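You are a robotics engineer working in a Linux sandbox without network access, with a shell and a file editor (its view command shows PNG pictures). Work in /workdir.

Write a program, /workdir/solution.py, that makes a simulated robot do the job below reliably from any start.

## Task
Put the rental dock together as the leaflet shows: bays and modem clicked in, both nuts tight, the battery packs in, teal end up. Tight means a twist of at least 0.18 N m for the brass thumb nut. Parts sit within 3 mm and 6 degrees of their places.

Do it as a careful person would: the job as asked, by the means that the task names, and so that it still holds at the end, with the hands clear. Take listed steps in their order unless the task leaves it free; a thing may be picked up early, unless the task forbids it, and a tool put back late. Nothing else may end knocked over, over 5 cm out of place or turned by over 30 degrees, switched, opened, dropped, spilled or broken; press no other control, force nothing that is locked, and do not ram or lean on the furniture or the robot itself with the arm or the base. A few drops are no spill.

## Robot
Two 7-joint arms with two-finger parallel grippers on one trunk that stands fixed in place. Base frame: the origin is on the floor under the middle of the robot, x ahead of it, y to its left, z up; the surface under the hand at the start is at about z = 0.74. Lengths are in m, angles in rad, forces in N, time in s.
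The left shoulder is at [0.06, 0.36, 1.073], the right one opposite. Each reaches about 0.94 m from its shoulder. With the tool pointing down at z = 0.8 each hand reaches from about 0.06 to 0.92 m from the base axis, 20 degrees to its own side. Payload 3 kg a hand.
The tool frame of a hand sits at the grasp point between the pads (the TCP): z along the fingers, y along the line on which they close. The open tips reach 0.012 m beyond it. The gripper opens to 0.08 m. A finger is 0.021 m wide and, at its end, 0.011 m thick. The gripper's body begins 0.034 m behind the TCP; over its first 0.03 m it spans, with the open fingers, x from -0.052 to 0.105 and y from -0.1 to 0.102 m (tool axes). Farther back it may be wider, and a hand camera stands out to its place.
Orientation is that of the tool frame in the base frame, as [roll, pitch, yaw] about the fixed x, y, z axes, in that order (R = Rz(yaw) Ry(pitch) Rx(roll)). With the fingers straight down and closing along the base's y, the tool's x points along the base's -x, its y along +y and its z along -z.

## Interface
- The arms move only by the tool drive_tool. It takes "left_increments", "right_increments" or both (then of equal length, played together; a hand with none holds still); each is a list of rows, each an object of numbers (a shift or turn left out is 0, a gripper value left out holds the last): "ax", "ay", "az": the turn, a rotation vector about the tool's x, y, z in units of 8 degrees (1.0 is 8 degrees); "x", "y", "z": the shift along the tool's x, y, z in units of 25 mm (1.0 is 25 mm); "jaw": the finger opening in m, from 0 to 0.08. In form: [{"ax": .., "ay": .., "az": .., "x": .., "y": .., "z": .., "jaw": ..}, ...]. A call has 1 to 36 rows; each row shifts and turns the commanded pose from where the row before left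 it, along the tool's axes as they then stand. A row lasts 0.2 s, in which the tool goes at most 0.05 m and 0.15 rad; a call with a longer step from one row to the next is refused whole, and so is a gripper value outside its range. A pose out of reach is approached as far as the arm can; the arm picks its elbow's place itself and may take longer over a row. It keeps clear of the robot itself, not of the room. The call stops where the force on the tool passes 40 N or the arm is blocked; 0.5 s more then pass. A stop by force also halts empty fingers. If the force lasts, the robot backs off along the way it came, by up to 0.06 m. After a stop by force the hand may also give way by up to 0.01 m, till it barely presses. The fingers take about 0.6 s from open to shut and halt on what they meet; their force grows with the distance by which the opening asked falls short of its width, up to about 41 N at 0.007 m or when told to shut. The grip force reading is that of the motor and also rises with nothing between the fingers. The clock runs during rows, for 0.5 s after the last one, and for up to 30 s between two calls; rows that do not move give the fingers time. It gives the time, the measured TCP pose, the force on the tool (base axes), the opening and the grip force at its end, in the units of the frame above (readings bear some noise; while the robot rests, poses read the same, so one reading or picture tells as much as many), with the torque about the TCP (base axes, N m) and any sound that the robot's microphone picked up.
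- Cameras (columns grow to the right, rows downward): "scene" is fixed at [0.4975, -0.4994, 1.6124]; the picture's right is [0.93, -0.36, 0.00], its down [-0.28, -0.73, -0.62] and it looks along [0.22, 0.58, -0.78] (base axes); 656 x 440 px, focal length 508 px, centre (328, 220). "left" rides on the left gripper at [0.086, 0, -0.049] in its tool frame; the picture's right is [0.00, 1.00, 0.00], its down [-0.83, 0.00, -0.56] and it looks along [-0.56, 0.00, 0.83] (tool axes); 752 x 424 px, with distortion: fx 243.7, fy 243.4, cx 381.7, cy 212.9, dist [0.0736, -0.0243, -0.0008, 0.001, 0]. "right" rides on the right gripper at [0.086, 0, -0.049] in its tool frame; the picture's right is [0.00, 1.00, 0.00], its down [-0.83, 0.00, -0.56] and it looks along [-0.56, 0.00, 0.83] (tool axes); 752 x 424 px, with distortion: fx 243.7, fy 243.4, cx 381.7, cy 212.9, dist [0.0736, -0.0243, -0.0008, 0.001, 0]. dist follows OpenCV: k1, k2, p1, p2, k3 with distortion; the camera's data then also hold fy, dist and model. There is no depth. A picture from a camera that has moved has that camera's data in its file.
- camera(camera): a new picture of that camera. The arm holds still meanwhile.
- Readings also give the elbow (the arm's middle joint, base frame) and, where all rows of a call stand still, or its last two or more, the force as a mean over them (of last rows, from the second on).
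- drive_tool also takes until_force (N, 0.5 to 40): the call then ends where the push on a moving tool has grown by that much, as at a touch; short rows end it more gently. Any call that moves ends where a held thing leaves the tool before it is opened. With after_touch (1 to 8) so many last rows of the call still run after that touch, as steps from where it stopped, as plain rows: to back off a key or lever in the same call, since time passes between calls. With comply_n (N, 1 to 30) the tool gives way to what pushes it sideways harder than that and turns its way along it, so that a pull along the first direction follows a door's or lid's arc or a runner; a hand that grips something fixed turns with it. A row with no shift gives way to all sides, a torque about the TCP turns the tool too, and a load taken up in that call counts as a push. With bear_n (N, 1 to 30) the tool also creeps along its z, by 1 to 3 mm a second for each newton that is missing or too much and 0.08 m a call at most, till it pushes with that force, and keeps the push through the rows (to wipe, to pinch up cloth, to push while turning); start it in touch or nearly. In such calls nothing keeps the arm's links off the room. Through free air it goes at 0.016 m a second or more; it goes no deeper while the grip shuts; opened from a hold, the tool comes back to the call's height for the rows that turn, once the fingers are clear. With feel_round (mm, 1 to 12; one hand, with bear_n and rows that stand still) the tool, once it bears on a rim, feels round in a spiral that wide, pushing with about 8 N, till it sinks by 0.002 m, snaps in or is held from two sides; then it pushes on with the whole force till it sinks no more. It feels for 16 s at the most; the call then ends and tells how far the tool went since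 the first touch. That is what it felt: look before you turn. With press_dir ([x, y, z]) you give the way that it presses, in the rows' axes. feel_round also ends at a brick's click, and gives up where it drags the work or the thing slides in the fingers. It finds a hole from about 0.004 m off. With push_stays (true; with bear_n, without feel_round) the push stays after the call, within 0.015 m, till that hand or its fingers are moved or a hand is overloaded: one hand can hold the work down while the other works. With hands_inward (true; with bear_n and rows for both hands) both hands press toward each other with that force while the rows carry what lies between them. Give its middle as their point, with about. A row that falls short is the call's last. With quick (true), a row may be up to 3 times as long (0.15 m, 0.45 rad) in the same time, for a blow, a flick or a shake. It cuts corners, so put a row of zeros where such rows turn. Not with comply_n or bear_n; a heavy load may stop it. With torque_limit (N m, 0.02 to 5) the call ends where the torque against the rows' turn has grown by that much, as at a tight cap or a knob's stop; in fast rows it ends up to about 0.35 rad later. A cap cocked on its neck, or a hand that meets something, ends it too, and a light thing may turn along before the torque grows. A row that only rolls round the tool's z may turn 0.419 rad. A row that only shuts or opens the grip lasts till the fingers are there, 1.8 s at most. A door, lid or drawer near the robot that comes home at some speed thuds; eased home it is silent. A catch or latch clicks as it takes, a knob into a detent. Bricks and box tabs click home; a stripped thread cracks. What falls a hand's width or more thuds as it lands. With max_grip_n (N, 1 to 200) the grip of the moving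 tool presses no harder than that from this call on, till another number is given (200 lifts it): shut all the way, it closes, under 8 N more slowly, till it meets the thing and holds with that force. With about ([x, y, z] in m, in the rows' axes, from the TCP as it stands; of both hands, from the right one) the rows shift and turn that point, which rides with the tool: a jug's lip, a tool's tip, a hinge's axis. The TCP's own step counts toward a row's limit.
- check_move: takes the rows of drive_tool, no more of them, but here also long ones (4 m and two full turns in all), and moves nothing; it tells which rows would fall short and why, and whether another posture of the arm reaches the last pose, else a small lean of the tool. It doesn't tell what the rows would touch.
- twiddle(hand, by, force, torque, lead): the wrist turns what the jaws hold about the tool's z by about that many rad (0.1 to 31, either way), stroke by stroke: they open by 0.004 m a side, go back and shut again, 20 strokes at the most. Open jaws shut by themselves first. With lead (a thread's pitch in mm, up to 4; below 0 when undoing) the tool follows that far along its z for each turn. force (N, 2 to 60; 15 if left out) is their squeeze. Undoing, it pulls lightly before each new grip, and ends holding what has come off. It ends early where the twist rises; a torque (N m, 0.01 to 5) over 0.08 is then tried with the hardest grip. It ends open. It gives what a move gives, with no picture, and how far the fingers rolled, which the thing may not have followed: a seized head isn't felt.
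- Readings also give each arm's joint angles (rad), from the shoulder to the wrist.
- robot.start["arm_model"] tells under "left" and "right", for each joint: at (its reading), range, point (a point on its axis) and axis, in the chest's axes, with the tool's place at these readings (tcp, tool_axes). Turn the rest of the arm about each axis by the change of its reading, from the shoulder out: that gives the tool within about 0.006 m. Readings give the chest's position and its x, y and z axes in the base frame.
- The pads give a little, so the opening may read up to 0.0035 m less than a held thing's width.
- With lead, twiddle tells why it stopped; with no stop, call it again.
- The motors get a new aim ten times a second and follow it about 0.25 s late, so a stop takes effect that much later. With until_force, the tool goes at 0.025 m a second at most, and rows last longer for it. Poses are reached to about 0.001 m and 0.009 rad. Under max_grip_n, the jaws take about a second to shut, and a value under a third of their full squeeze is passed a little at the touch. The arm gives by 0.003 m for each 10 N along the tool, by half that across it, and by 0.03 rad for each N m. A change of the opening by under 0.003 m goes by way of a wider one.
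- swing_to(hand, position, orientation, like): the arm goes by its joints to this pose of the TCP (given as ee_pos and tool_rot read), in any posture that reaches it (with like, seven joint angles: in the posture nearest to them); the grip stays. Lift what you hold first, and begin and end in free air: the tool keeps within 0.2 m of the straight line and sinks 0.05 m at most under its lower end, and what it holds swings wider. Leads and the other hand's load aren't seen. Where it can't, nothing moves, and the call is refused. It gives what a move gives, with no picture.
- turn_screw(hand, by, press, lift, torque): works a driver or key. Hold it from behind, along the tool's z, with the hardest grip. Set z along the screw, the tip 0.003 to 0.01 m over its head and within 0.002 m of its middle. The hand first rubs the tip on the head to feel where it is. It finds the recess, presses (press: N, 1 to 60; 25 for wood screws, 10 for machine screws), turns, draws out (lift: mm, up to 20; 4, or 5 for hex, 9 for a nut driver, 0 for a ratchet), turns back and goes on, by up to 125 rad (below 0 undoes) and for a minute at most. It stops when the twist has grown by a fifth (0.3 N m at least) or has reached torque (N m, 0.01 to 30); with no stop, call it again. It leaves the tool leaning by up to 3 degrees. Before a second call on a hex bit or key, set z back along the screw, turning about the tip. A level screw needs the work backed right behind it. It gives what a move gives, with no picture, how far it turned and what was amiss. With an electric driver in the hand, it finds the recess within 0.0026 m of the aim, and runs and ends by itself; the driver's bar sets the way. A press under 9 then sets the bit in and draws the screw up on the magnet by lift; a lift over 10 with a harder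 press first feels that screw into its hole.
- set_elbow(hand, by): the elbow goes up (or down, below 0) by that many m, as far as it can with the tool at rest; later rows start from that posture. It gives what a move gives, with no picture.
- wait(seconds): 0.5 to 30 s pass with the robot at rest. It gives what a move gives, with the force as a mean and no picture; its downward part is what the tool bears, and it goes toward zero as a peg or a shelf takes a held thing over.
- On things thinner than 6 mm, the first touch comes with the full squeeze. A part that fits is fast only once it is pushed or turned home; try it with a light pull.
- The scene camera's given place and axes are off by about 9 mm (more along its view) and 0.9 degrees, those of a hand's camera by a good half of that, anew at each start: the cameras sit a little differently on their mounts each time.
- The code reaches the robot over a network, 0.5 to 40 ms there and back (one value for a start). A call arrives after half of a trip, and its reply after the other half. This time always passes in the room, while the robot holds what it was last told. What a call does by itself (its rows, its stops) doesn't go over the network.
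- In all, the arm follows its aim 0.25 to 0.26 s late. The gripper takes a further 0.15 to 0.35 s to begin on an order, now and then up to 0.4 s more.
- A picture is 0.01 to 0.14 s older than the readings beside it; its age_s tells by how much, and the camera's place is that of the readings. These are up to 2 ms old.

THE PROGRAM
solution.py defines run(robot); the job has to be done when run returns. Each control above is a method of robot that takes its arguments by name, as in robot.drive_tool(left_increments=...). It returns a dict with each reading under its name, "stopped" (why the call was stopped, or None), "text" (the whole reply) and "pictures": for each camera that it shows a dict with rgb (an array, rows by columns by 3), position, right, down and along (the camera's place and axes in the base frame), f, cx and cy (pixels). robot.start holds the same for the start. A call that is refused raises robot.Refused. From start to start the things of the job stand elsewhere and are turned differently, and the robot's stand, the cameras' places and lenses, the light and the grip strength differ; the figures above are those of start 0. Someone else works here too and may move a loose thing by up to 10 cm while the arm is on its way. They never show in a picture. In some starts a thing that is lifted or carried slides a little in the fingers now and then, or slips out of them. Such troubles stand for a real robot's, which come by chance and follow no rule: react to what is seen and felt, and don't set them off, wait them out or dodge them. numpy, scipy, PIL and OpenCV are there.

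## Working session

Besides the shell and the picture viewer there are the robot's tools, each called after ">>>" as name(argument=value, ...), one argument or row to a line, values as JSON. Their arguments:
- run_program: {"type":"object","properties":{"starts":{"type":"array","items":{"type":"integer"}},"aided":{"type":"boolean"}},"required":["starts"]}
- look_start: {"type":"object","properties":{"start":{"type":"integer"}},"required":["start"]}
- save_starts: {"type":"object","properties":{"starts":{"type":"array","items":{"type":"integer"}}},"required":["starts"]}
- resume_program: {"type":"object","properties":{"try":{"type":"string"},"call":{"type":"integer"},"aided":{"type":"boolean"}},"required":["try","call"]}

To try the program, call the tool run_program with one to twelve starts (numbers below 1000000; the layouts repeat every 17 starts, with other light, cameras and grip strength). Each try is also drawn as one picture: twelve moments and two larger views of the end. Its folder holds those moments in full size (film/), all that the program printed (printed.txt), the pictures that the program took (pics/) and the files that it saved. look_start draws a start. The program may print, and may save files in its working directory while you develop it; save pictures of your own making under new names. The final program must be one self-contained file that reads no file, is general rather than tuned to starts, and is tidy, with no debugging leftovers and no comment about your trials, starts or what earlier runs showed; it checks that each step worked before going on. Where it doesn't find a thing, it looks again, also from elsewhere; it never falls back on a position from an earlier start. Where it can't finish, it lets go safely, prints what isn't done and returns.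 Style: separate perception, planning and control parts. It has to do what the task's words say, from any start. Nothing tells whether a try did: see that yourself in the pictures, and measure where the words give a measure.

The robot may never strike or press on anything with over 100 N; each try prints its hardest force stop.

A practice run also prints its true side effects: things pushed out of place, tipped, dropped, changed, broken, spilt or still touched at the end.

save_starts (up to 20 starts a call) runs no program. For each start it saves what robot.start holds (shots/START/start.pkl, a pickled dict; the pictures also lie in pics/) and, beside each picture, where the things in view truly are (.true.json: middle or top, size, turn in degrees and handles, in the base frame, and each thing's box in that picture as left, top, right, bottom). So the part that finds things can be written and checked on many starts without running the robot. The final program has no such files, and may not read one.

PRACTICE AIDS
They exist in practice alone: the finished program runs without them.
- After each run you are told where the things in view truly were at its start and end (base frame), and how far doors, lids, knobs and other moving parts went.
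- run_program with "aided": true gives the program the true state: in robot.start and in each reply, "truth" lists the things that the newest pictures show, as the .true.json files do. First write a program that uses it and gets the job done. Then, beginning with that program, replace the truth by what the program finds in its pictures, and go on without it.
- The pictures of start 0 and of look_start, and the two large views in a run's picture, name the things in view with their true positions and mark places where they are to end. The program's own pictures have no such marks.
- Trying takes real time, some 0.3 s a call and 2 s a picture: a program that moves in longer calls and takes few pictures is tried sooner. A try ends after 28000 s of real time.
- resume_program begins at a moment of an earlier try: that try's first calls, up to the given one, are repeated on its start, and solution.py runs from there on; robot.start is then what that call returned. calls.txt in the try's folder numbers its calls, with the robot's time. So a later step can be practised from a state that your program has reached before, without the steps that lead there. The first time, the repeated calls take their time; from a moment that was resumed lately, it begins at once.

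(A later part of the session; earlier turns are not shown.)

```bash
cd /workdir && sed -n 1,330p src/20_perception.py
```

```text
# ======================================================================================
# Perception: the drawings are fitted to the hand cameras' pictures.
# ======================================================================================

OPPONENT = np.array([[0.25, 0.25, 0.25], [0.707, 0, -0.707], [-0.408, 0.816, -0.408]], np.float32)
PALETTE = np.array(list(COLOURS.values()), np.float32)
HAND_MATERIAL = MATERIALS.index("hand")
UNMODELLED = [MATERIALS.index("room"), MATERIALS.index("table")]
GLOSSY = [MATERIALS.index("black"), MATERIALS.index("teal")]
FARTHEST = 0.55  # pictures from farther away than this tell too little


def tone(rgb):
    """Brightness and two colour ratios, all as logarithms."""
    return np.log(np.maximum(rgb, 0) + 6) @ OPPONENT.T


class Camera:
    """A hand's camera; mount is how it sits compared with what the robot reports."""

    def __init__(self):
        self.mount = np.eye(4)
        self.gain = np.ones(3, np.float32)


class View:
    """One picture, balanced on the board's wood, with the fingers that show in it."""

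    def __init__(self, picture, camera, fingers):
        self.camera, self.fingers = camera, fingers
        self.reported = shift(picture["position"])
        axes = np.column_stack([picture["right"], picture["down"], picture["along"]])
        self.reported[:3, :3] = Rotation.from_matrix(axes).as_matrix()
        self.focal = np.array([picture["f"], picture.get("fy", picture["f"])])
        self.centre = np.array([picture["cx"], picture["cy"]]) - 0.5
        self.distortion = np.array(picture.get("dist", np.zeros(5)), float)
        rgb = cv2.GaussianBlur(np.asarray(picture["rgb"], np.float32), (0, 0), 0.6)
        red, green, blue = rgb[::4, ::4].reshape(-1, 3).T
        wood = (red > 60) & (abs(green - 0.76 * red) < 0.1 * red) & (abs(blue - 0.5 * red) < 0.14 * red)
        if wood.sum() > 1500:
            seen = np.array([np.percentile(channel[wood], 70) for channel in (red, green, blue)])
            camera.gain = (COLOURS["wood"] / seen).astype(np.float32)
        self.rgb = rgb * camera.gain

    @property
    def pose(self):
        return self.reported @ self.camera.mount

    def project(self, points):
        """Pixel places of points; those behind the camera land far outside the picture."""
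        local = apply(inverse(self.pose), points)
        depth = np.maximum(local[..., 2], 1e-3)
        x, y = local[..., 0] / depth, local[..., 1] / depth
        k1, k2, p1, p2 = self.distortion[:4]
        r2 = np.minimum(x * x + y * y, 3.6)
        radial = 1 + r2 * (k1 + k2 * r2)
        return self.centre + self.focal * np.stack([x * radial + 2 * p1 * x * y + p2 * (r2 + 2 * x * x),
                                                    y * radial + 2 * p2 * x * y + p1 * (r2 + 2 * y * y)], -1)

    def rays(self, step):
        """Directions through a grid of pixels."""
        height, width = self.rgb.shape[:2]
        grid = np.stack(np.meshgrid(np.arange(0, width, step), np.arange(0, height, step)), -1) + (step - 1) / 2
        flat = cv2.undistortPoints(((grid - self.centre) / self.focal).reshape(-1, 1, 2), np.eye(3), self.distortion)
        return unit(np.dstack([flat.reshape(grid.shape), np.ones(grid.shape[:2])])) @ self.pose[:3, :3].T

    def contains(self, pixels, border=0):
        (height, width), column, row = self.rgb.shape[:2], pixels[..., 0], pixels[..., 1]
        return (column >= border) & (row >= border) & (column < width - border) & (row < height - border)


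Hits = namedtuple("Hits", "distance material owner solid normal")


def crossings(lows, highs, rays):
    """How far from the origin rays enter and leave the slabs of boxes: by axis, box and ray."""
    reciprocal = (1 / rays.T[:, None]).astype(np.float32, order="C")
    a, b = (corners.T[..., None].astype(np.float32) * reciprocal for corners in (lows, highs))
    return np.minimum(a, b), np.maximum(a, b)


def cast(things, origin, directions):
    """What each ray from the origin meets first."""
    count = len(directions)
    hits = Hits(np.full(count, np.inf), np.zeros(count, int), np.full(count, -1), np.full(count, -1),
                np.tile(Z, (count, 1)))
    for owner, thing in enumerate(things):
        shape, rotation = thing.shape, thing.pose[:3, :3]
        start, rays = (origin - thing.pose[:3, 3]) @ rotation, directions @ rotation + 1e-12
        near, far = crossings(shape.low[None] - start, shape.high[None] - start, rays)
        chosen = np.flatnonzero(near.max(0)[0] < np.minimum(far.min(0)[0], hits.distance))
        if not len(chosen):
            continue
        rays = rays[chosen]
        near, far = crossings(shape.lows - start, shape.highs - start, rays)
        offsets = (start - (shape.lows + shape.highs) / 2)[:, :2]
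        for k in np.flatnonzero(shape.rounds):
            square = dot(rays[:, :2], rays[:, :2])
            closest = -rays[:, :2] @ offsets[k] / square
            radius = (shape.highs[k, 0] - shape.lows[k, 0]) / 2
            half = np.sqrt(np.maximum(closest ** 2 - (offsets[k] @ offsets[k] - radius ** 2) / square, 0))
            near[:2, k], far[:2, k] = closest - half, closest + half
        entry = near.max(0)
        entry[(entry >= far.min(0)) | (entry <= 0)] = np.inf
        distance = entry.min(0)
        nearer = np.flatnonzero(distance < hits.distance[chosen])
        chosen, solid, distance, rays = chosen[nearer], entry[:, nearer].argmin(0), distance[nearer], rays[nearer]
        axis = near[:, solid, nearer].argmax(0)
        normal = -np.eye(3)[axis] * np.sign(rays)
        curved = shape.rounds[solid] & (axis < 2)
        normal[curved, :2] = unit(offsets[solid] + rays[:, :2] * distance[:, None])[curved]
        hits.distance[chosen], hits.material[chosen] = distance, shape.materials[solid]
        hits.owner[chosen], hits.solid[chosen] = owner, solid
        hits.normal[chosen] = normal @ rotation.T
    return hits


def mirrors(hits, rays):
    """Where rays graze a glossy face, which then shows the colours of other things."""
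    return np.isin(hits.material, GLOSSY) & (abs(dot(hits.normal, rays)) < 0.3)


def tone_step(inside, outside, rays, backdrop):
    """The change of tone across edges; between materials, brightness counts only if it differs much.

    Where the drawings do not tell what shows outside, the colours of the backdrop stand in."""
    inner, outer = (PALETTE[hits.material] * (0.65 + 0.35 * np.maximum(hits.normal[:, 2:], -0.4))
                    for hits in (inside, outside))
    unknown = np.isin(outside.material, UNMODELLED) | mirrors(outside, rays)
    step = tone(np.where(unknown[:, None], backdrop, outer)) - tone(inner)
    step[:, 0] *= np.where(inside.material == outside.material, 1, np.clip(2.5 * abs(step[:, 0]) - 0.9, 0, 1))
    return step


# An outline's normals are one pixel long, and longer close up, where the drawings' slack shows.
Outline = namedtuple("Outline", "points pixels normals contrast")
SLACK = 0.4 * MM


def edge_aspect(edges, eye):
    """For edges seen from eye: the way across each in the picture, and how many of its faces show."""
    to_eye = unit(eye[..., None, :] - edges.point)
    across = unit(np.cross(edges.along, to_eye))
    across[dot(across, edges.first + edges.second) < 0] *= -1
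    faces = 1 * (dot(edges.first, to_eye) > 0) + (dot(edges.second, to_eye) > 0) + ~edges.first.any(1)
    return across, faces * (abs(dot(edges.along, to_eye)) < 0.97)


def outline(thing, view, others):
    """The points of a thing's edges that should show in a view, with the colour step there."""
    edges, eye = thing.shape.edges, view.pose[:3, 3]
    across, faces = edge_aspect(edges, apply(inverse(thing.pose), eye))
    corner, crease = edges.first + edges.second, faces[:, None] == 2
    points = apply(thing.pose, edges.point + edges.radius[:, None] * np.where(crease, unit(corner), across))
    keep = (faces > 0) & view.contains(view.project(points), 5) & (np.linalg.norm(points - eye, axis=1) < FARTHEST)
    sharp = apply(thing.pose, edges.point + edges.radius[:, None]
                  * np.where(corner.any(1)[:, None], corner, across))[keep]
    points = points[keep]
    across, along = (vectors[keep] @ thing.pose[:3, :3].T for vectors in (across, edges.along))
    distance = np.linalg.norm(sharp - eye, axis=1)
    aside = across * distance[:, None] / view.focal[0]
    scene = [thing, *others, *view.fingers]
    hits = cast(scene, eye, unit(np.vstack([sharp - aside, sharp + aside]) - eye))
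    inside, outside = map(Hits._make, zip(*(np.split(field, 2) for field in hits)))
    pixels = view.project(points)
    normals = unit(view.project(points + 1e-4 * along) - pixels)[:, ::-1] * (1, -1)
    normals[dot(normals, view.project(points + 1e-4 * across) - pixels) < 0] *= -1
    column, row = np.round(pixels + 4 * normals).astype(int).T
    rays = unit(sharp - eye)
    contrast = tone_step(inside, outside, rays, view.rgb[row, column])
    shows = (inside.owner == 0) & (outside.distance > distance - 5 * MM) & (inside.solid == edges.solid[keep])
    shows &= (outside.material != HAND_MATERIAL) & (np.linalg.norm(contrast, axis=1) > 0.08)
    shows &= ~(mirrors(inside, rays) & (thing.shape is PACK))
    normals *= np.hypot(1, SLACK * view.focal[0] / distance[:, None])
    return Outline(points[shows], pixels[shows], normals[shows], contrast[shows])


def find_edges(view, line, reach):
    """How far along its normal each outline point finds its colour step, and whether it does."""
    if not len(line.points):
        return np.zeros(0), np.zeros(0, bool)
    places = np.arange(-reach - 1.5, reach + 1.6, 0.5)
    grid = line.pixels[:, None] + places[:, None] * line.normals[:, None]
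    sideways = line.normals[:, None, ::-1] * (1, -1)
    profile = sum(cv2.remap(view.rgb, (grid + side * sideways).astype(np.float32), None, cv2.INTER_CUBIC)
                  for side in (-1, 0, 1)) / 3
    light, tones, places = abs(profile) ** 1.5 @ OPPONENT.T, tone(profile), places[3:-3]
    strength = np.linalg.norm(light[:, 3:-1] - light[:, 1:-3], axis=2)
    before, here, after = strength[:, :-2], strength[:, 1:-1], strength[:, 2:]
    contrast = line.contrast[:, None]
    evidence = dot(tones[:, 6:] - tones[:, :-6], contrast) / dot(contrast, contrast)
    peaks = (here >= before) & (here > after) & (evidence > 0.2)
    merit = np.where(peaks, np.minimum(evidence, 0.8) * here ** (2 / 3), 0) * np.exp(-(places / reach) ** 2)
    rows, best = np.arange(len(merit)), merit.argmax(1)
    before, here, after = before[rows, best], here[rows, best], after[rows, best]
    return places[best] + 0.25 * (before - after) / np.minimum(before - 2 * here + after, -1e-6), peaks[rows, best]


def outlines(things, view, others):
    """The joint outline of things that may hide each other."""
    lines = [outline(thing, view, [other for other in (*things, *others) if other is not thing]) for thing in things]
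    return Outline(*map(np.concatenate, zip(*lines)))


def agreement(things, views, others):
    """How many points of the things' outline the pictures confirm, and how many they should."""
    confirmed = []
    for view in views:
        offsets, found = find_edges(view, outlines(things, view, others), 2)
        confirmed.extend(found & (abs(offsets) < 1.2))
    return sum(confirmed), len(confirmed)


MOUNT_SPREAD = np.array([8 * MM] * 3 + [0.015] * 3)


def refine(things, views, others, spread, reaches=(4, 2, 2), frame=None, cameras=()):
    """Moves things as one, and the mounts of the cameras named, till their outline lies on the edges.

    spread tells how far they may shift along and turn about the axes of frame."""
    frame = shift(things[0].middle) if frame is None else frame
    within, mounts = [inverse(frame) @ thing.pose for thing in things], [camera.mount for camera in cameras]
    stiffness = np.diag(np.concatenate([spread] + [MOUNT_SPREAD] * len(cameras)) ** -2.0)
    state = np.zeros(len(stiffness))
    for reach in reaches:
        gaps, slopes = [], []
        for view in views:
            line = outlines(things, view, others)
            offsets, found = find_edges(view, line, reach)
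            points, pixels, normals = line.points[found], line.pixels[found], line.normals[found]
            normals /= dot(normals, normals)[:, None]
            gradient = np.stack([dot(view.project(points + 1e-5 * axis) - pixels, normals) / 1e-5
                                 for axis in (X, Y, Z)], -1)
            moved = frame @ shift(state[:3])
            movers = [(moved, 1)] + [(view.pose, -(camera is view.camera)) for camera in cameras]
            slopes.append(np.hstack([sign * part @ pose[:3, :3] for pose, sign in movers
                                     for part in (gradient, np.cross(points - pose[:3, 3], gradient))]))
            gaps.append(offsets[found])
        gaps, slopes = np.concatenate(gaps), np.concatenate(slopes)
        step = np.zeros(len(state))
        for scale in np.geomspace(reach, 0.35 * reach, 8):
            weights = 1 / (1 + ((gaps - slopes @ step) / scale) ** 2) ** 2
            information = slopes.T @ (slopes * weights[:, None]) + stiffness
            step = np.linalg.solve(information, slopes.T @ (weights * gaps) - stiffness @ state)
        state += step
        for thing, pose in zip(things, within):
            thing.pose = frame @ nudge(state[:6]) @ pose
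        for index, (camera, mount) in enumerate(zip(cameras, mounts), 1):
            camera.mount = mount @ nudge(state[6 * index:6 * index + 6])


def colour_mask(part, rgb):
    """Which pixels have the colours of a part."""
    red, green, blue = np.moveaxis(rgb + 3, -1, 0)
    greenish, bluish = np.log(green / red), np.log(blue / green)
    if part in (MODEM, NUT):
        return (bluish < -0.6) & (greenish < -0.05) & (greenish > -0.4 + 0.17 * np.minimum(bluish + 0.7, 0))
    if part is PACK:
        return (bluish > -0.36) & ((greenish > 0.45) | (green < 58) & (greenish > -0.24))
    if part is COVER:
        return (greenish > 0.02) & (greenish < 0.55) & (bluish > -0.17) & (green < 120)
    if part is SIGN:
        return (greenish - bluish > 0.22) & (bluish > -0.68) & (greenish > -0.3) & (green > 60) & (greenish < 0.1)
    if part is BAY:
        return (abs(greenish + 0.05) < 0.13) & (bluish > -0.24)
    return greenish > 0.42


def nearest_views(views, point, border=0, count=6):
    """The views that show a point from nearest."""
    showing = [view for view in views if view.contains(view.project(point), border)]
    return sorted(showing, key=lambda view: np.linalg.norm(view.pose[:3, 3] - point))[:count]


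class Silhouettes:
    """Scores many poses of a part at once: its colour should lie inside its hull's outline only."""

    CELL = 6

    def __init__(self, part, views, others):
        self.part, self.maps = part, {}
        alike = np.flatnonzero(colour_mask(part, PALETTE))
        for view in views:
            rays = view.rays(self.CELL)
            hits = cast([thing for thing in others if thing.shape is not BOARD] + view.fingers,
                        view.pose[:3, 3], rays.reshape(-1, 3))
            confusing = (np.isin(hits.material, alike) | (hits.material == HAND_MATERIAL)) & (hits.owner >= 0)
            depth = np.where(confusing, 0, hits.distance + 8 * MM).reshape(rays.shape[:2]).astype(np.float32)
            mask = cv2.blur(colour_mask(part, view.rgb).astype(np.float32), (2, 2))
            self.maps[view] = mask, cv2.erode(depth, np.ones((2, 2)))

    def _read(self, view, points):
        mask, depth = self.maps[view]
        pixels, rays = view.project(points) + 1, points - view.pose[:3, 3]
        shows = view.contains(pixels)
        column, row = np.moveaxis(np.where(shows[..., None], pixels, 0).astype(int), -1, 0)
        return mask[row, column], shows & (dot(rays, rays) < depth[row // self.CELL, column // self.CELL] ** 2)

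    def presence(self, points):
        """The share of the views that show the part's colour at each point."""
        readings = [self._read(view, points) for view in self.maps]
        return sum(value * shows for value, shows in readings) / (sum(shows for _, shows in readings) + 0.3)

    def views_of(self, pose):
        return nearest_views(self.maps, apply(pose, self.part.hull.middle), -0.7 * max(self.part.size) / MM / 2)

    def score(self, poses, margin, views):
        edges, total, weight = self.part.hull.edges, np.zeros(len(poses)), np.zeros(len(poses))
        rotations, places = poses[:, :3, :3], poses[:, None, :3, 3]
        for view in views:
            eyes = ((view.pose[:3, 3] - places) @ rotations)[:, 0]
            distance = np.linalg.norm(eyes - self.part.hull.middle, axis=1)
            across, faces = edge_aspect(edges, eyes)
            pose, edge = np.nonzero((faces == 1) & (distance < FARTHEST)[:, None])
            points = (edges.point @ rotations.transpose(0, 2, 1) + places)[pose, edge]
            across = (across @ rotations.transpose(0, 2, 1))[pose, edge]
            points += edges.radius[edge, None] * across
            aside = across * np.maximum(margin, 2 * distance[pose, None] / view.focal[0])
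            (inner, inner_shows), (outer, outer_shows) = (self._read(view, points + side * aside) for side in (-1, 1))
            counts = (inner_shows & outer_shows) * np.minimum(0.3 / distance[pose], 1.3) ** 2
            total += np.bincount(pose, counts * (inner - outer), len(poses))
            weight += np.bincount(pose, counts, len(poses))
        return total / np.maximum(weight + 1, len(edges.point) * (0.12 + 0.04 * min(len(self.maps), 6)))

    def climb(self, pose, spread, rounds=6, count=160):
        """A random search round a pose, narrowing down; returns the best pose and its score."""
        random, views = np.random.default_rng(0), self.views_of(pose)
        frame = shift(apply(pose, self.part.hull.middle))
        within, best = inverse(frame) @ pose, np.zeros(6)
        for scale in np.geomspace(1, 0.12, rounds):
```

```bash
cd /workdir && sed -n 331,640p src/20_perception.py
```

```text
            steps = best + random.normal(size=(count, 6)) * spread * scale
            steps[0] = best
            moves = np.tile(np.eye(4), (count, 1, 1))
            moves[:, :3, :3], moves[:, :3, 3] = Rotation.from_rotvec(steps[:, 3:]).as_matrix(), steps[:, :3]
            margin = np.clip(scale * max(spread[:3]), 1.5 * MM, 0.3 * np.median(self.part.hull.size))
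            scores = self.score(frame @ moves @ within, margin, views)
            best = steps[scores.argmax()]
        return frame @ nudge(best) @ within, scores.max()

    def best_of(self, poses, margin, count):
        """The best scoring of many poses, leaving out those much like a better one."""
        middles = poses[:, :3] @ np.r_[self.part.hull.middle, 1]
        cells, scores, best = np.round(middles[:, :2] / 0.06) @ (100, 1), np.zeros(len(poses)), []
        for cell in np.unique(cells):
            members = np.flatnonzero(cells == cell)
            for chunk in np.array_split(members, len(members) // 500 + 1):
                scores[chunk] = self.score(poses[chunk], margin, self.views_of(poses[members[len(members) // 2]]))
        while len(best) < count and scores.max(initial=0) > 0.2:
            best.append(poses[scores.argmax()])
            near = np.linalg.norm(middles - middles[scores.argmax()], axis=1) < 0.02
            scores[near & (abs(poses[:, 2, :3] @ best[-1][2, :3]) > 0.85)] = 0
        return best


class Terrain:
    """The height of things over each square millimetre, also widened by two safety margins."""

    CORNER, CELLS = np.array([0.25, -0.8]), (1600, 1000)

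    def __init__(self, things):
        self.exact = np.zeros(self.CELLS, np.float32)
        patches = [thing.points[thing.shape.edges.solid == solid]
                   for thing in things for solid in set(thing.shape.edges.solid)]
        for patch in sorted(patches, key=lambda patch: patch[:, 2].max()):
            cells = np.round(np.column_stack(self._cells(patch))).astype(np.int32)
            cv2.fillConvexPoly(self.exact, cv2.convexHull(cells), patch[:, 2].max())
        self.narrow, self.wide = (cv2.dilate(self.exact, cv2.getStructuringElement(cv2.MORPH_ELLIPSE, (size, size)))
                                  for size in (5, 13))

    def _cells(self, points):
        return [((points[..., axis] - self.CORNER[axis]) / MM).astype(np.float32) for axis in (0, 1)]

    def under(self, points, heights):
        return cv2.remap(heights, *np.atleast_2d(*self._cells(points)), cv2.INTER_NEAREST).reshape(points.shape[:-1])

    def gaps(self, points, heights):
        return points[..., 2] - self.under(points, heights)

    def bears(self, thing):
        """Whether a thing neither floats above the terrain nor is sunk into it."""
        points = apply(thing.pose, thing.shape.skin)
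        return self.gaps(points, self.narrow).min() < 4 * MM and (self.gaps(points, self.exact) < -5 * MM).mean() < 0.1


def lookalikes(part, pose):
    """The poses of a part that give its hull the same place."""
    middle = shift(part.hull.middle)
    axes = {CASE: [0 * Z, Z], COVER: [0 * Z, Z]}.get(part, [0 * Z, X])
    return [pose @ middle @ turn(axis * np.pi) @ inverse(middle) for axis in axes]


def flat_poses(silhouettes, area, step):
    """Poses on a grid over an area in which a part lies flat on the board and its colour shows."""
    part = silhouettes.part
    grid = np.stack(np.meshgrid(*(np.arange(low, high, step) for low, high in area.T), [0]), -1).reshape(-1, 3)
    probes = np.array([0 * X] + [X, Y, -X, -Y] * (part in (CASE, COVER))) * 40 * MM
    stances = {CASE: [UPRIGHT], COVER: [UPRIGHT, shift(Z * RAIL_HEIGHT)], SIGN: [UPRIGHT, ON_BACK],
               NUT: [UPRIGHT, ON_BACK]}.get(part, [UPRIGHT, ON_BACK, ON_SIDE])
    poses = []
    for stance in stances:
        stance = shift(Z * (BOARD_LEVEL - min(apply(stance, part.corners)[:, 2].min(), 0))) @ stance
        middle = apply(stance, part.hull.middle)
        presence = silhouettes.presence(grid[:, None] + middle[2] * Z + probes).max(1)
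        likely = np.argsort(-presence)[:min(500, (presence > 0.4).sum())]
        stands_round = part.round and tilt(stance) < 0.1
        for yaw in [0] if stands_round else np.arange(0, np.pi, np.clip(3 * step / max(part.size), 0.15, 0.3)):
            batch = np.tile(turn(Z * yaw) @ shift(middle * (-1, -1, 0)) @ stance, (len(likely), 1, 1))
            batch[:, :3, 3] += grid[likely]
            poses.extend(batch)
    return np.reshape(poses, (-1, 4, 4))


def tumbled_poses(silhouettes, area, step, terrain, count=24000):
    """Poses turned at random round the points above the terrain where a part's colour shows in most views."""
    part, random = silhouettes.part, np.random.default_rng(0)
    axes = [np.arange(low, high, step) for low, high in (*area.T, BOARD_LEVEL + np.array([0, 0.15]))]
    grid = np.stack(np.meshgrid(*axes), -1).reshape(len(axes[1]), -1, 3)
    grid = grid[(terrain.gaps(grid, terrain.exact) > 0) & (terrain.gaps(grid, terrain.wide) < 0.6 * max(part.size))]
    probes = np.array([0 * X, X, Y, -X, -Y]) * np.median(part.hull.size) * (0.3 if part is COVER else 0.15)
    presence = silhouettes.presence(grid[:, None] + probes).mean(1)
    likely = grid[np.argsort(-presence)[:min(600, (presence > 0.45).sum())]]
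    if not len(likely):
        return np.zeros((0, 4, 4))
    turns = random.normal(size=(count, 4)) * ((0.15, 0.15, 1, 1) if part is COVER else 1)
    poses = np.tile(np.eye(4), (count, 1, 1))
    poses[:, :3, :3] = Rotation.from_quat(turns).as_matrix()
    poses[:, :3, 3] = likely[random.integers(len(likely), size=count)]
    return poses @ shift(-part.hull.middle)


FREE = np.array([3 * MM, 3 * MM, 3 * MM, 0.05, 0.05, 0.08])
RESTING = np.array([3 * MM, 3 * MM, 1e-6, 1e-6, 1e-6, 0.08])
SLIDING = np.array([0.3 * MM, 0.1 * MM, 4 * MM, 0.0005, 0.002, 0.0005])
PIVOTING = np.array([3 * MM, 0.1 * MM, 3 * MM, 0.0005, 0.12, 0.0005])
SEATED = np.array([0.5 * MM, 0.5 * MM, 0.5 * MM, 0.03, 0.03, 0.02])
RESTARTS = np.random.default_rng(0).normal(size=(16, 6)) * np.r_[0, 0, np.linspace(0.7, 2, 14)][:, None]


def share(things, views, others):
    """The part of the things' outline that the pictures confirm."""
    confirmed, expected = agreement(things, views, others)
    return confirmed / max(expected, 20)


def lies_flat(thing):
    return abs(thing.pose[2, :3]).max() > 1 - 1e-5


def laid_flat(thing, terrain):
    """The thing set exactly on the face and the level that it nearly lies on, or None."""
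    axis = abs(thing.pose[2, :3]).argmax()
    up = thing.pose[:3, axis] * np.sign(thing.pose[2, axis])
    middle = shift(thing.middle)
    flat = Thing(thing.shape, middle @ turn(unit(np.cross(up, Z)) * np.arccos(min(up[2], 1)))
                 @ inverse(middle) @ thing.pose)
    drop = min(terrain.under(apply(flat.pose, flat.shape.skin), terrain.exact) - flat.bottom, key=abs)
    flat.pose = shift(Z * drop) @ flat.pose
    return flat if abs(drop) < 6 * MM else None


def best_fit(part, pose, views, others, terrain):
    """Of the poses that look like the one given, the one that fits the edges best."""
    results = []
    for rank, guess in enumerate(sorted(lookalikes(part, pose), key=lambda pose: round(tilt(pose)))):
        free = Thing(part, guess)
        refine([free], views, others, FREE, (4, 3, 2))
        flat = laid_flat(free, terrain)
        if flat:
            refine([flat], views, others, RESTING, (4, 3, 2))
        for thing, favour in ((flat, 0.06), (free, 0)):
            if thing and thing.bottom > BOARD_LEVEL - 12 * MM:
                confirmed, expected = agreement([thing], views, others)
                results.append((confirmed - (0.4 - favour + 0.02 * rank) * expected, thing))
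    return max(results, key=lambda result: result[0])[1] if results else None


Sighting = namedtuple("Sighting", "quality thing")


def overlap(first, second):
    """Whether the middle of either thing lies in the other's hull."""
    return any((abs(apply(inverse(a.pose), apply(b.pose, b.shape.hull.middle)) - a.shape.hull.middle)
                < a.shape.hull.size / 2 + 5 * MM).all() for a, b in ((first, second), (second, first)))


def search(part, views, others, area, terrain, tumbled=False):
    """Sightings of a part in an area, lying flat or else tumbled in any way."""
    silhouettes = Silhouettes(part, views, others)
    step = np.clip(np.median(part.hull.size) / 8, 4 * MM, 12 * MM)
    sway = min(0.35, 8 * MM / max(part.size))
    spread = np.array([5 * MM, 5 * MM, 5 * MM, sway, sway, 0.12])
    if tumbled:
        guesses = silhouettes.best_of(tumbled_poses(silhouettes, area, step, terrain), 1.3 * step, 14)
        guesses = [silhouettes.climb(pose, np.r_[[1.3 * step] * 3, [0.3] * 3], rounds=5)[0] for pose in guesses]
    else:
        guesses = silhouettes.best_of(flat_poses(silhouettes, area, step), step, 4 + 3 * KIT[part])
    sightings = []
    for pose, score in sorted((silhouettes.climb(pose, spread, rounds=4) for pose in guesses), key=lambda c: -c[1]):
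        rivals = [quality for quality, thing in sightings if overlap(thing, Thing(part, pose))]
        if score < 0.4 or len(rivals) > 2 + 2 * tumbled or max(rivals, default=0) > 0.75:
            continue
        near = silhouettes.views_of(pose)
        thing = best_fit(part, silhouettes.climb(pose, spread / 2)[0], near, others, terrain)
        if thing:
            outlined = max(silhouettes.score(thing.pose[None], 2 * MM, near)[0], 0)
            sightings.append(Sighting(np.sqrt(share([thing], near, others) * outlined), thing))
    return sightings


class World:
    """What is known of the work: the board, the case, the loose parts and those built in."""

    # Shares of confirmed outline: a thing counts as gone; as there; as fairly fitted; as well fitted.
    GONE, SEEN, FAIR, SURE = 0.3, 0.42, 0.55, 0.72

    def __init__(self):
        self.board = self.case = None
        self.loose, self.built = [], {}

    def around(self, thing=None):
        return [other for other in (self.board, self.case, *self.built.values(), *self.loose) if other is not thing]

    def terrain(self, without=None):
        return Terrain([*self.around(without), Thing(LEAFLET, self.board.pose)])

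    def on_dock(self, thing):
        """Whether some of a thing lies over the case."""
        points = apply(inverse(self.case.pose), thing.points)
        return (abs(points[:, :2]) < CASE.size[:2] / 2).all(1).any()

    def goal(self, step):
        """Where a step's part is to sit; a host that is the same half turned counts as facing like the case."""
        host = self.built.get(step.host, self.case).pose
        yaw = heading(self.case.pose) + wrap(heading(host) - heading(self.case.pose), np.pi)
        return shift(host[:3, 3]) @ turn(Z * yaw) @ step.place

    def missing(self):
        known = [thing.shape for thing in self.around()]
        return [part for part, count in KIT.items() if known.count(part) < count]

    def spot_case(self, views):
        """Finds the case roughly anywhere in front of the robot."""
        plain = Terrain([Thing(Shape(box("wood", (700, 0), (900, 1400), -8, 0), 500), shift(Z * BOARD_LEVEL))])
        sightings = search(CASE, views, [], np.array([[0.4, -0.5], [1.0, 0.5]]), plain)
        if sightings:
            self.case = max(sightings, key=lambda sighting: sighting.quality).thing
            if self.case.pose[0, 0] < 0:
                self.case.pose = self.case.pose @ turn(Z * np.pi)
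            self.board = Thing(BOARD, self.case.pose)
        return bool(sightings)

    def calibrate(self, views, wider_views):
        """Finds the case and the cameras' mounts together, from views all round the case."""
        cameras = list(dict.fromkeys(view.camera for view in views))
        spread = np.array([0.02, 0.02, 0.01, 0.0005, 0.0005, 0.1])
        self.case.pose = shift(np.r_[self.case.pose[:2, 3], BOARD_LEVEL]) @ turn(Z * heading(self.case.pose))
        for camera in cameras:
            own = [view for view in views if view.camera is camera]
            refine([self.case], own, [], spread, (14, 10, 7, 5, 3, 3, 2, 2), cameras=[camera])
        refine([self.case], views + wider_views, [], spread, (3, 2, 2), cameras=cameras)
        self.board.pose = self.case.pose
        return all(share([self.case], [view for view in views if view.camera is camera], []) > 0.55
                   for camera in cameras)

    def expect_in_stands(self):
        self.loose = [Thing(part, self.board.pose @ place) for part, places in STANDS.items() for place in places]

    def follow(self, thing, views, spreads=None, frame=None):
        """Fits a thing anew near its last pose, the case with all that is built into it.

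        Each further spread has to fit clearly better. Tells whether the pictures show the thing there."""
        group = [thing, *self.built.values()] if thing is self.case else [thing]
        others = [other for other in self.around() if other not in group]
        frame, best, fitted = shift(thing.middle) if frame is None else frame, 0, []
        for rank, spread in enumerate(spreads or [RESTING if lies_flat(thing) else FREE]):
            for count, step in enumerate(RESTARTS[:3 if thing is self.case else None]):
                moved = frame @ nudge(step * spread) @ inverse(frame)
                trial = [Thing(member.shape, moved @ member.pose) for member in group]
                refine(trial, views, others, spread, (9, 5, 3, 2) if count else (4, 2, 2), moved @ frame)
                merit = share(trial, views, others) * (1 if count else 1.05) - 0.12 * rank
                if merit > best:
                    best, fitted = merit, trial
                if best > self.SURE - 0.12 * rank:
                    break
            if best > self.FAIR:
                break
        for member, found in zip(group, fitted if best > self.SEEN else ()):
            spin = rotation_between(member.pose, found.pose)[2] * member.shape.round
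            member.pose = found.pose @ turn(Z * -spin)
        return best > self.SEEN

    def drop_absent(self, views, things):
        """Forgets those of the things that pictures should show well but do not; tells whether there were any."""
        before = len(self.loose)
        for thing in list(things):
            good = [view for view in nearest_views(views, thing.middle, 50)
                    if np.linalg.norm(view.pose[:3, 3] - thing.middle) < 0.4]
            confirmed, expected = agreement([thing], good, self.around(thing))
            enough = expected >= 0.15 * len(thing.shape.corners) or expected >= 60
            if enough and confirmed < self.GONE * expected and not self.follow(thing, good):
                self.loose.remove(thing)
        return len(self.loose) < before

    def is_credible(self, thing, views, terrain):
        """Whether a thing that was sighted rests on something, is no known one, and shows in two views."""
        witnesses = sum(agreement([thing], [view], self.around())[0] >= 12 for view in views)
        return witnesses > 1 and terrain.bears(thing) and not any(overlap(thing, other) for other in self.loose)

    def take_stock(self, views):
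        """Checks what is known against the pictures and searches them for what is missing."""
        self.drop_absent(views, self.loose)
        area = self.board.pose[:2, 3] + BOARD_AREA + [[-0.03], [0.03]]
        for group in ([COVER], [PACK, SIGN], [BAY], [MODEM, NUT]):
            sightings = []
            for tumbled, least in ((False, 0.63), (True, self.SEEN)):
                terrain = self.terrain()
                sightings += [sighting for part in group if part in self.missing()
                              for sighting in search(part, views, self.around(), area, terrain, tumbled)]
                for quality, thing in sorted(sightings, key=lambda sighting: -sighting.quality):
                    if quality > least and thing.shape in self.missing() and self.is_credible(thing, views, terrain):
                        self.loose.append(thing)

    def adopt(self, step, tolerance):
        """Counts a loose thing as built in if it sits in a step's place; tells whether one does."""
        goal = self.goal(step)
        for thing in self.loose if step.name not in self.built else ():
            miss = thing.middle - apply(goal, step.part.middle)
            miss[2] -= np.clip(miss[2], 0, THREAD_LENGTH + 2 * MM) * (step.part is NUT)
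            facing = step.part.half_turn or thing.pose[:3, 0] @ goal[:3, 0] > 0
            if thing.shape is step.part and np.linalg.norm(miss) < tolerance and facing and tilt(thing.pose) < 0.2:
                self.loose.remove(thing)
                self.built[step.name] = thing
                break
        return step.name in self.built

    def doubt(self, step):
        """Counts a step's part as loose again until it is seen in its place anew."""
        if step.name in self.built:
            self.loose.append(self.built.pop(step.name))
```

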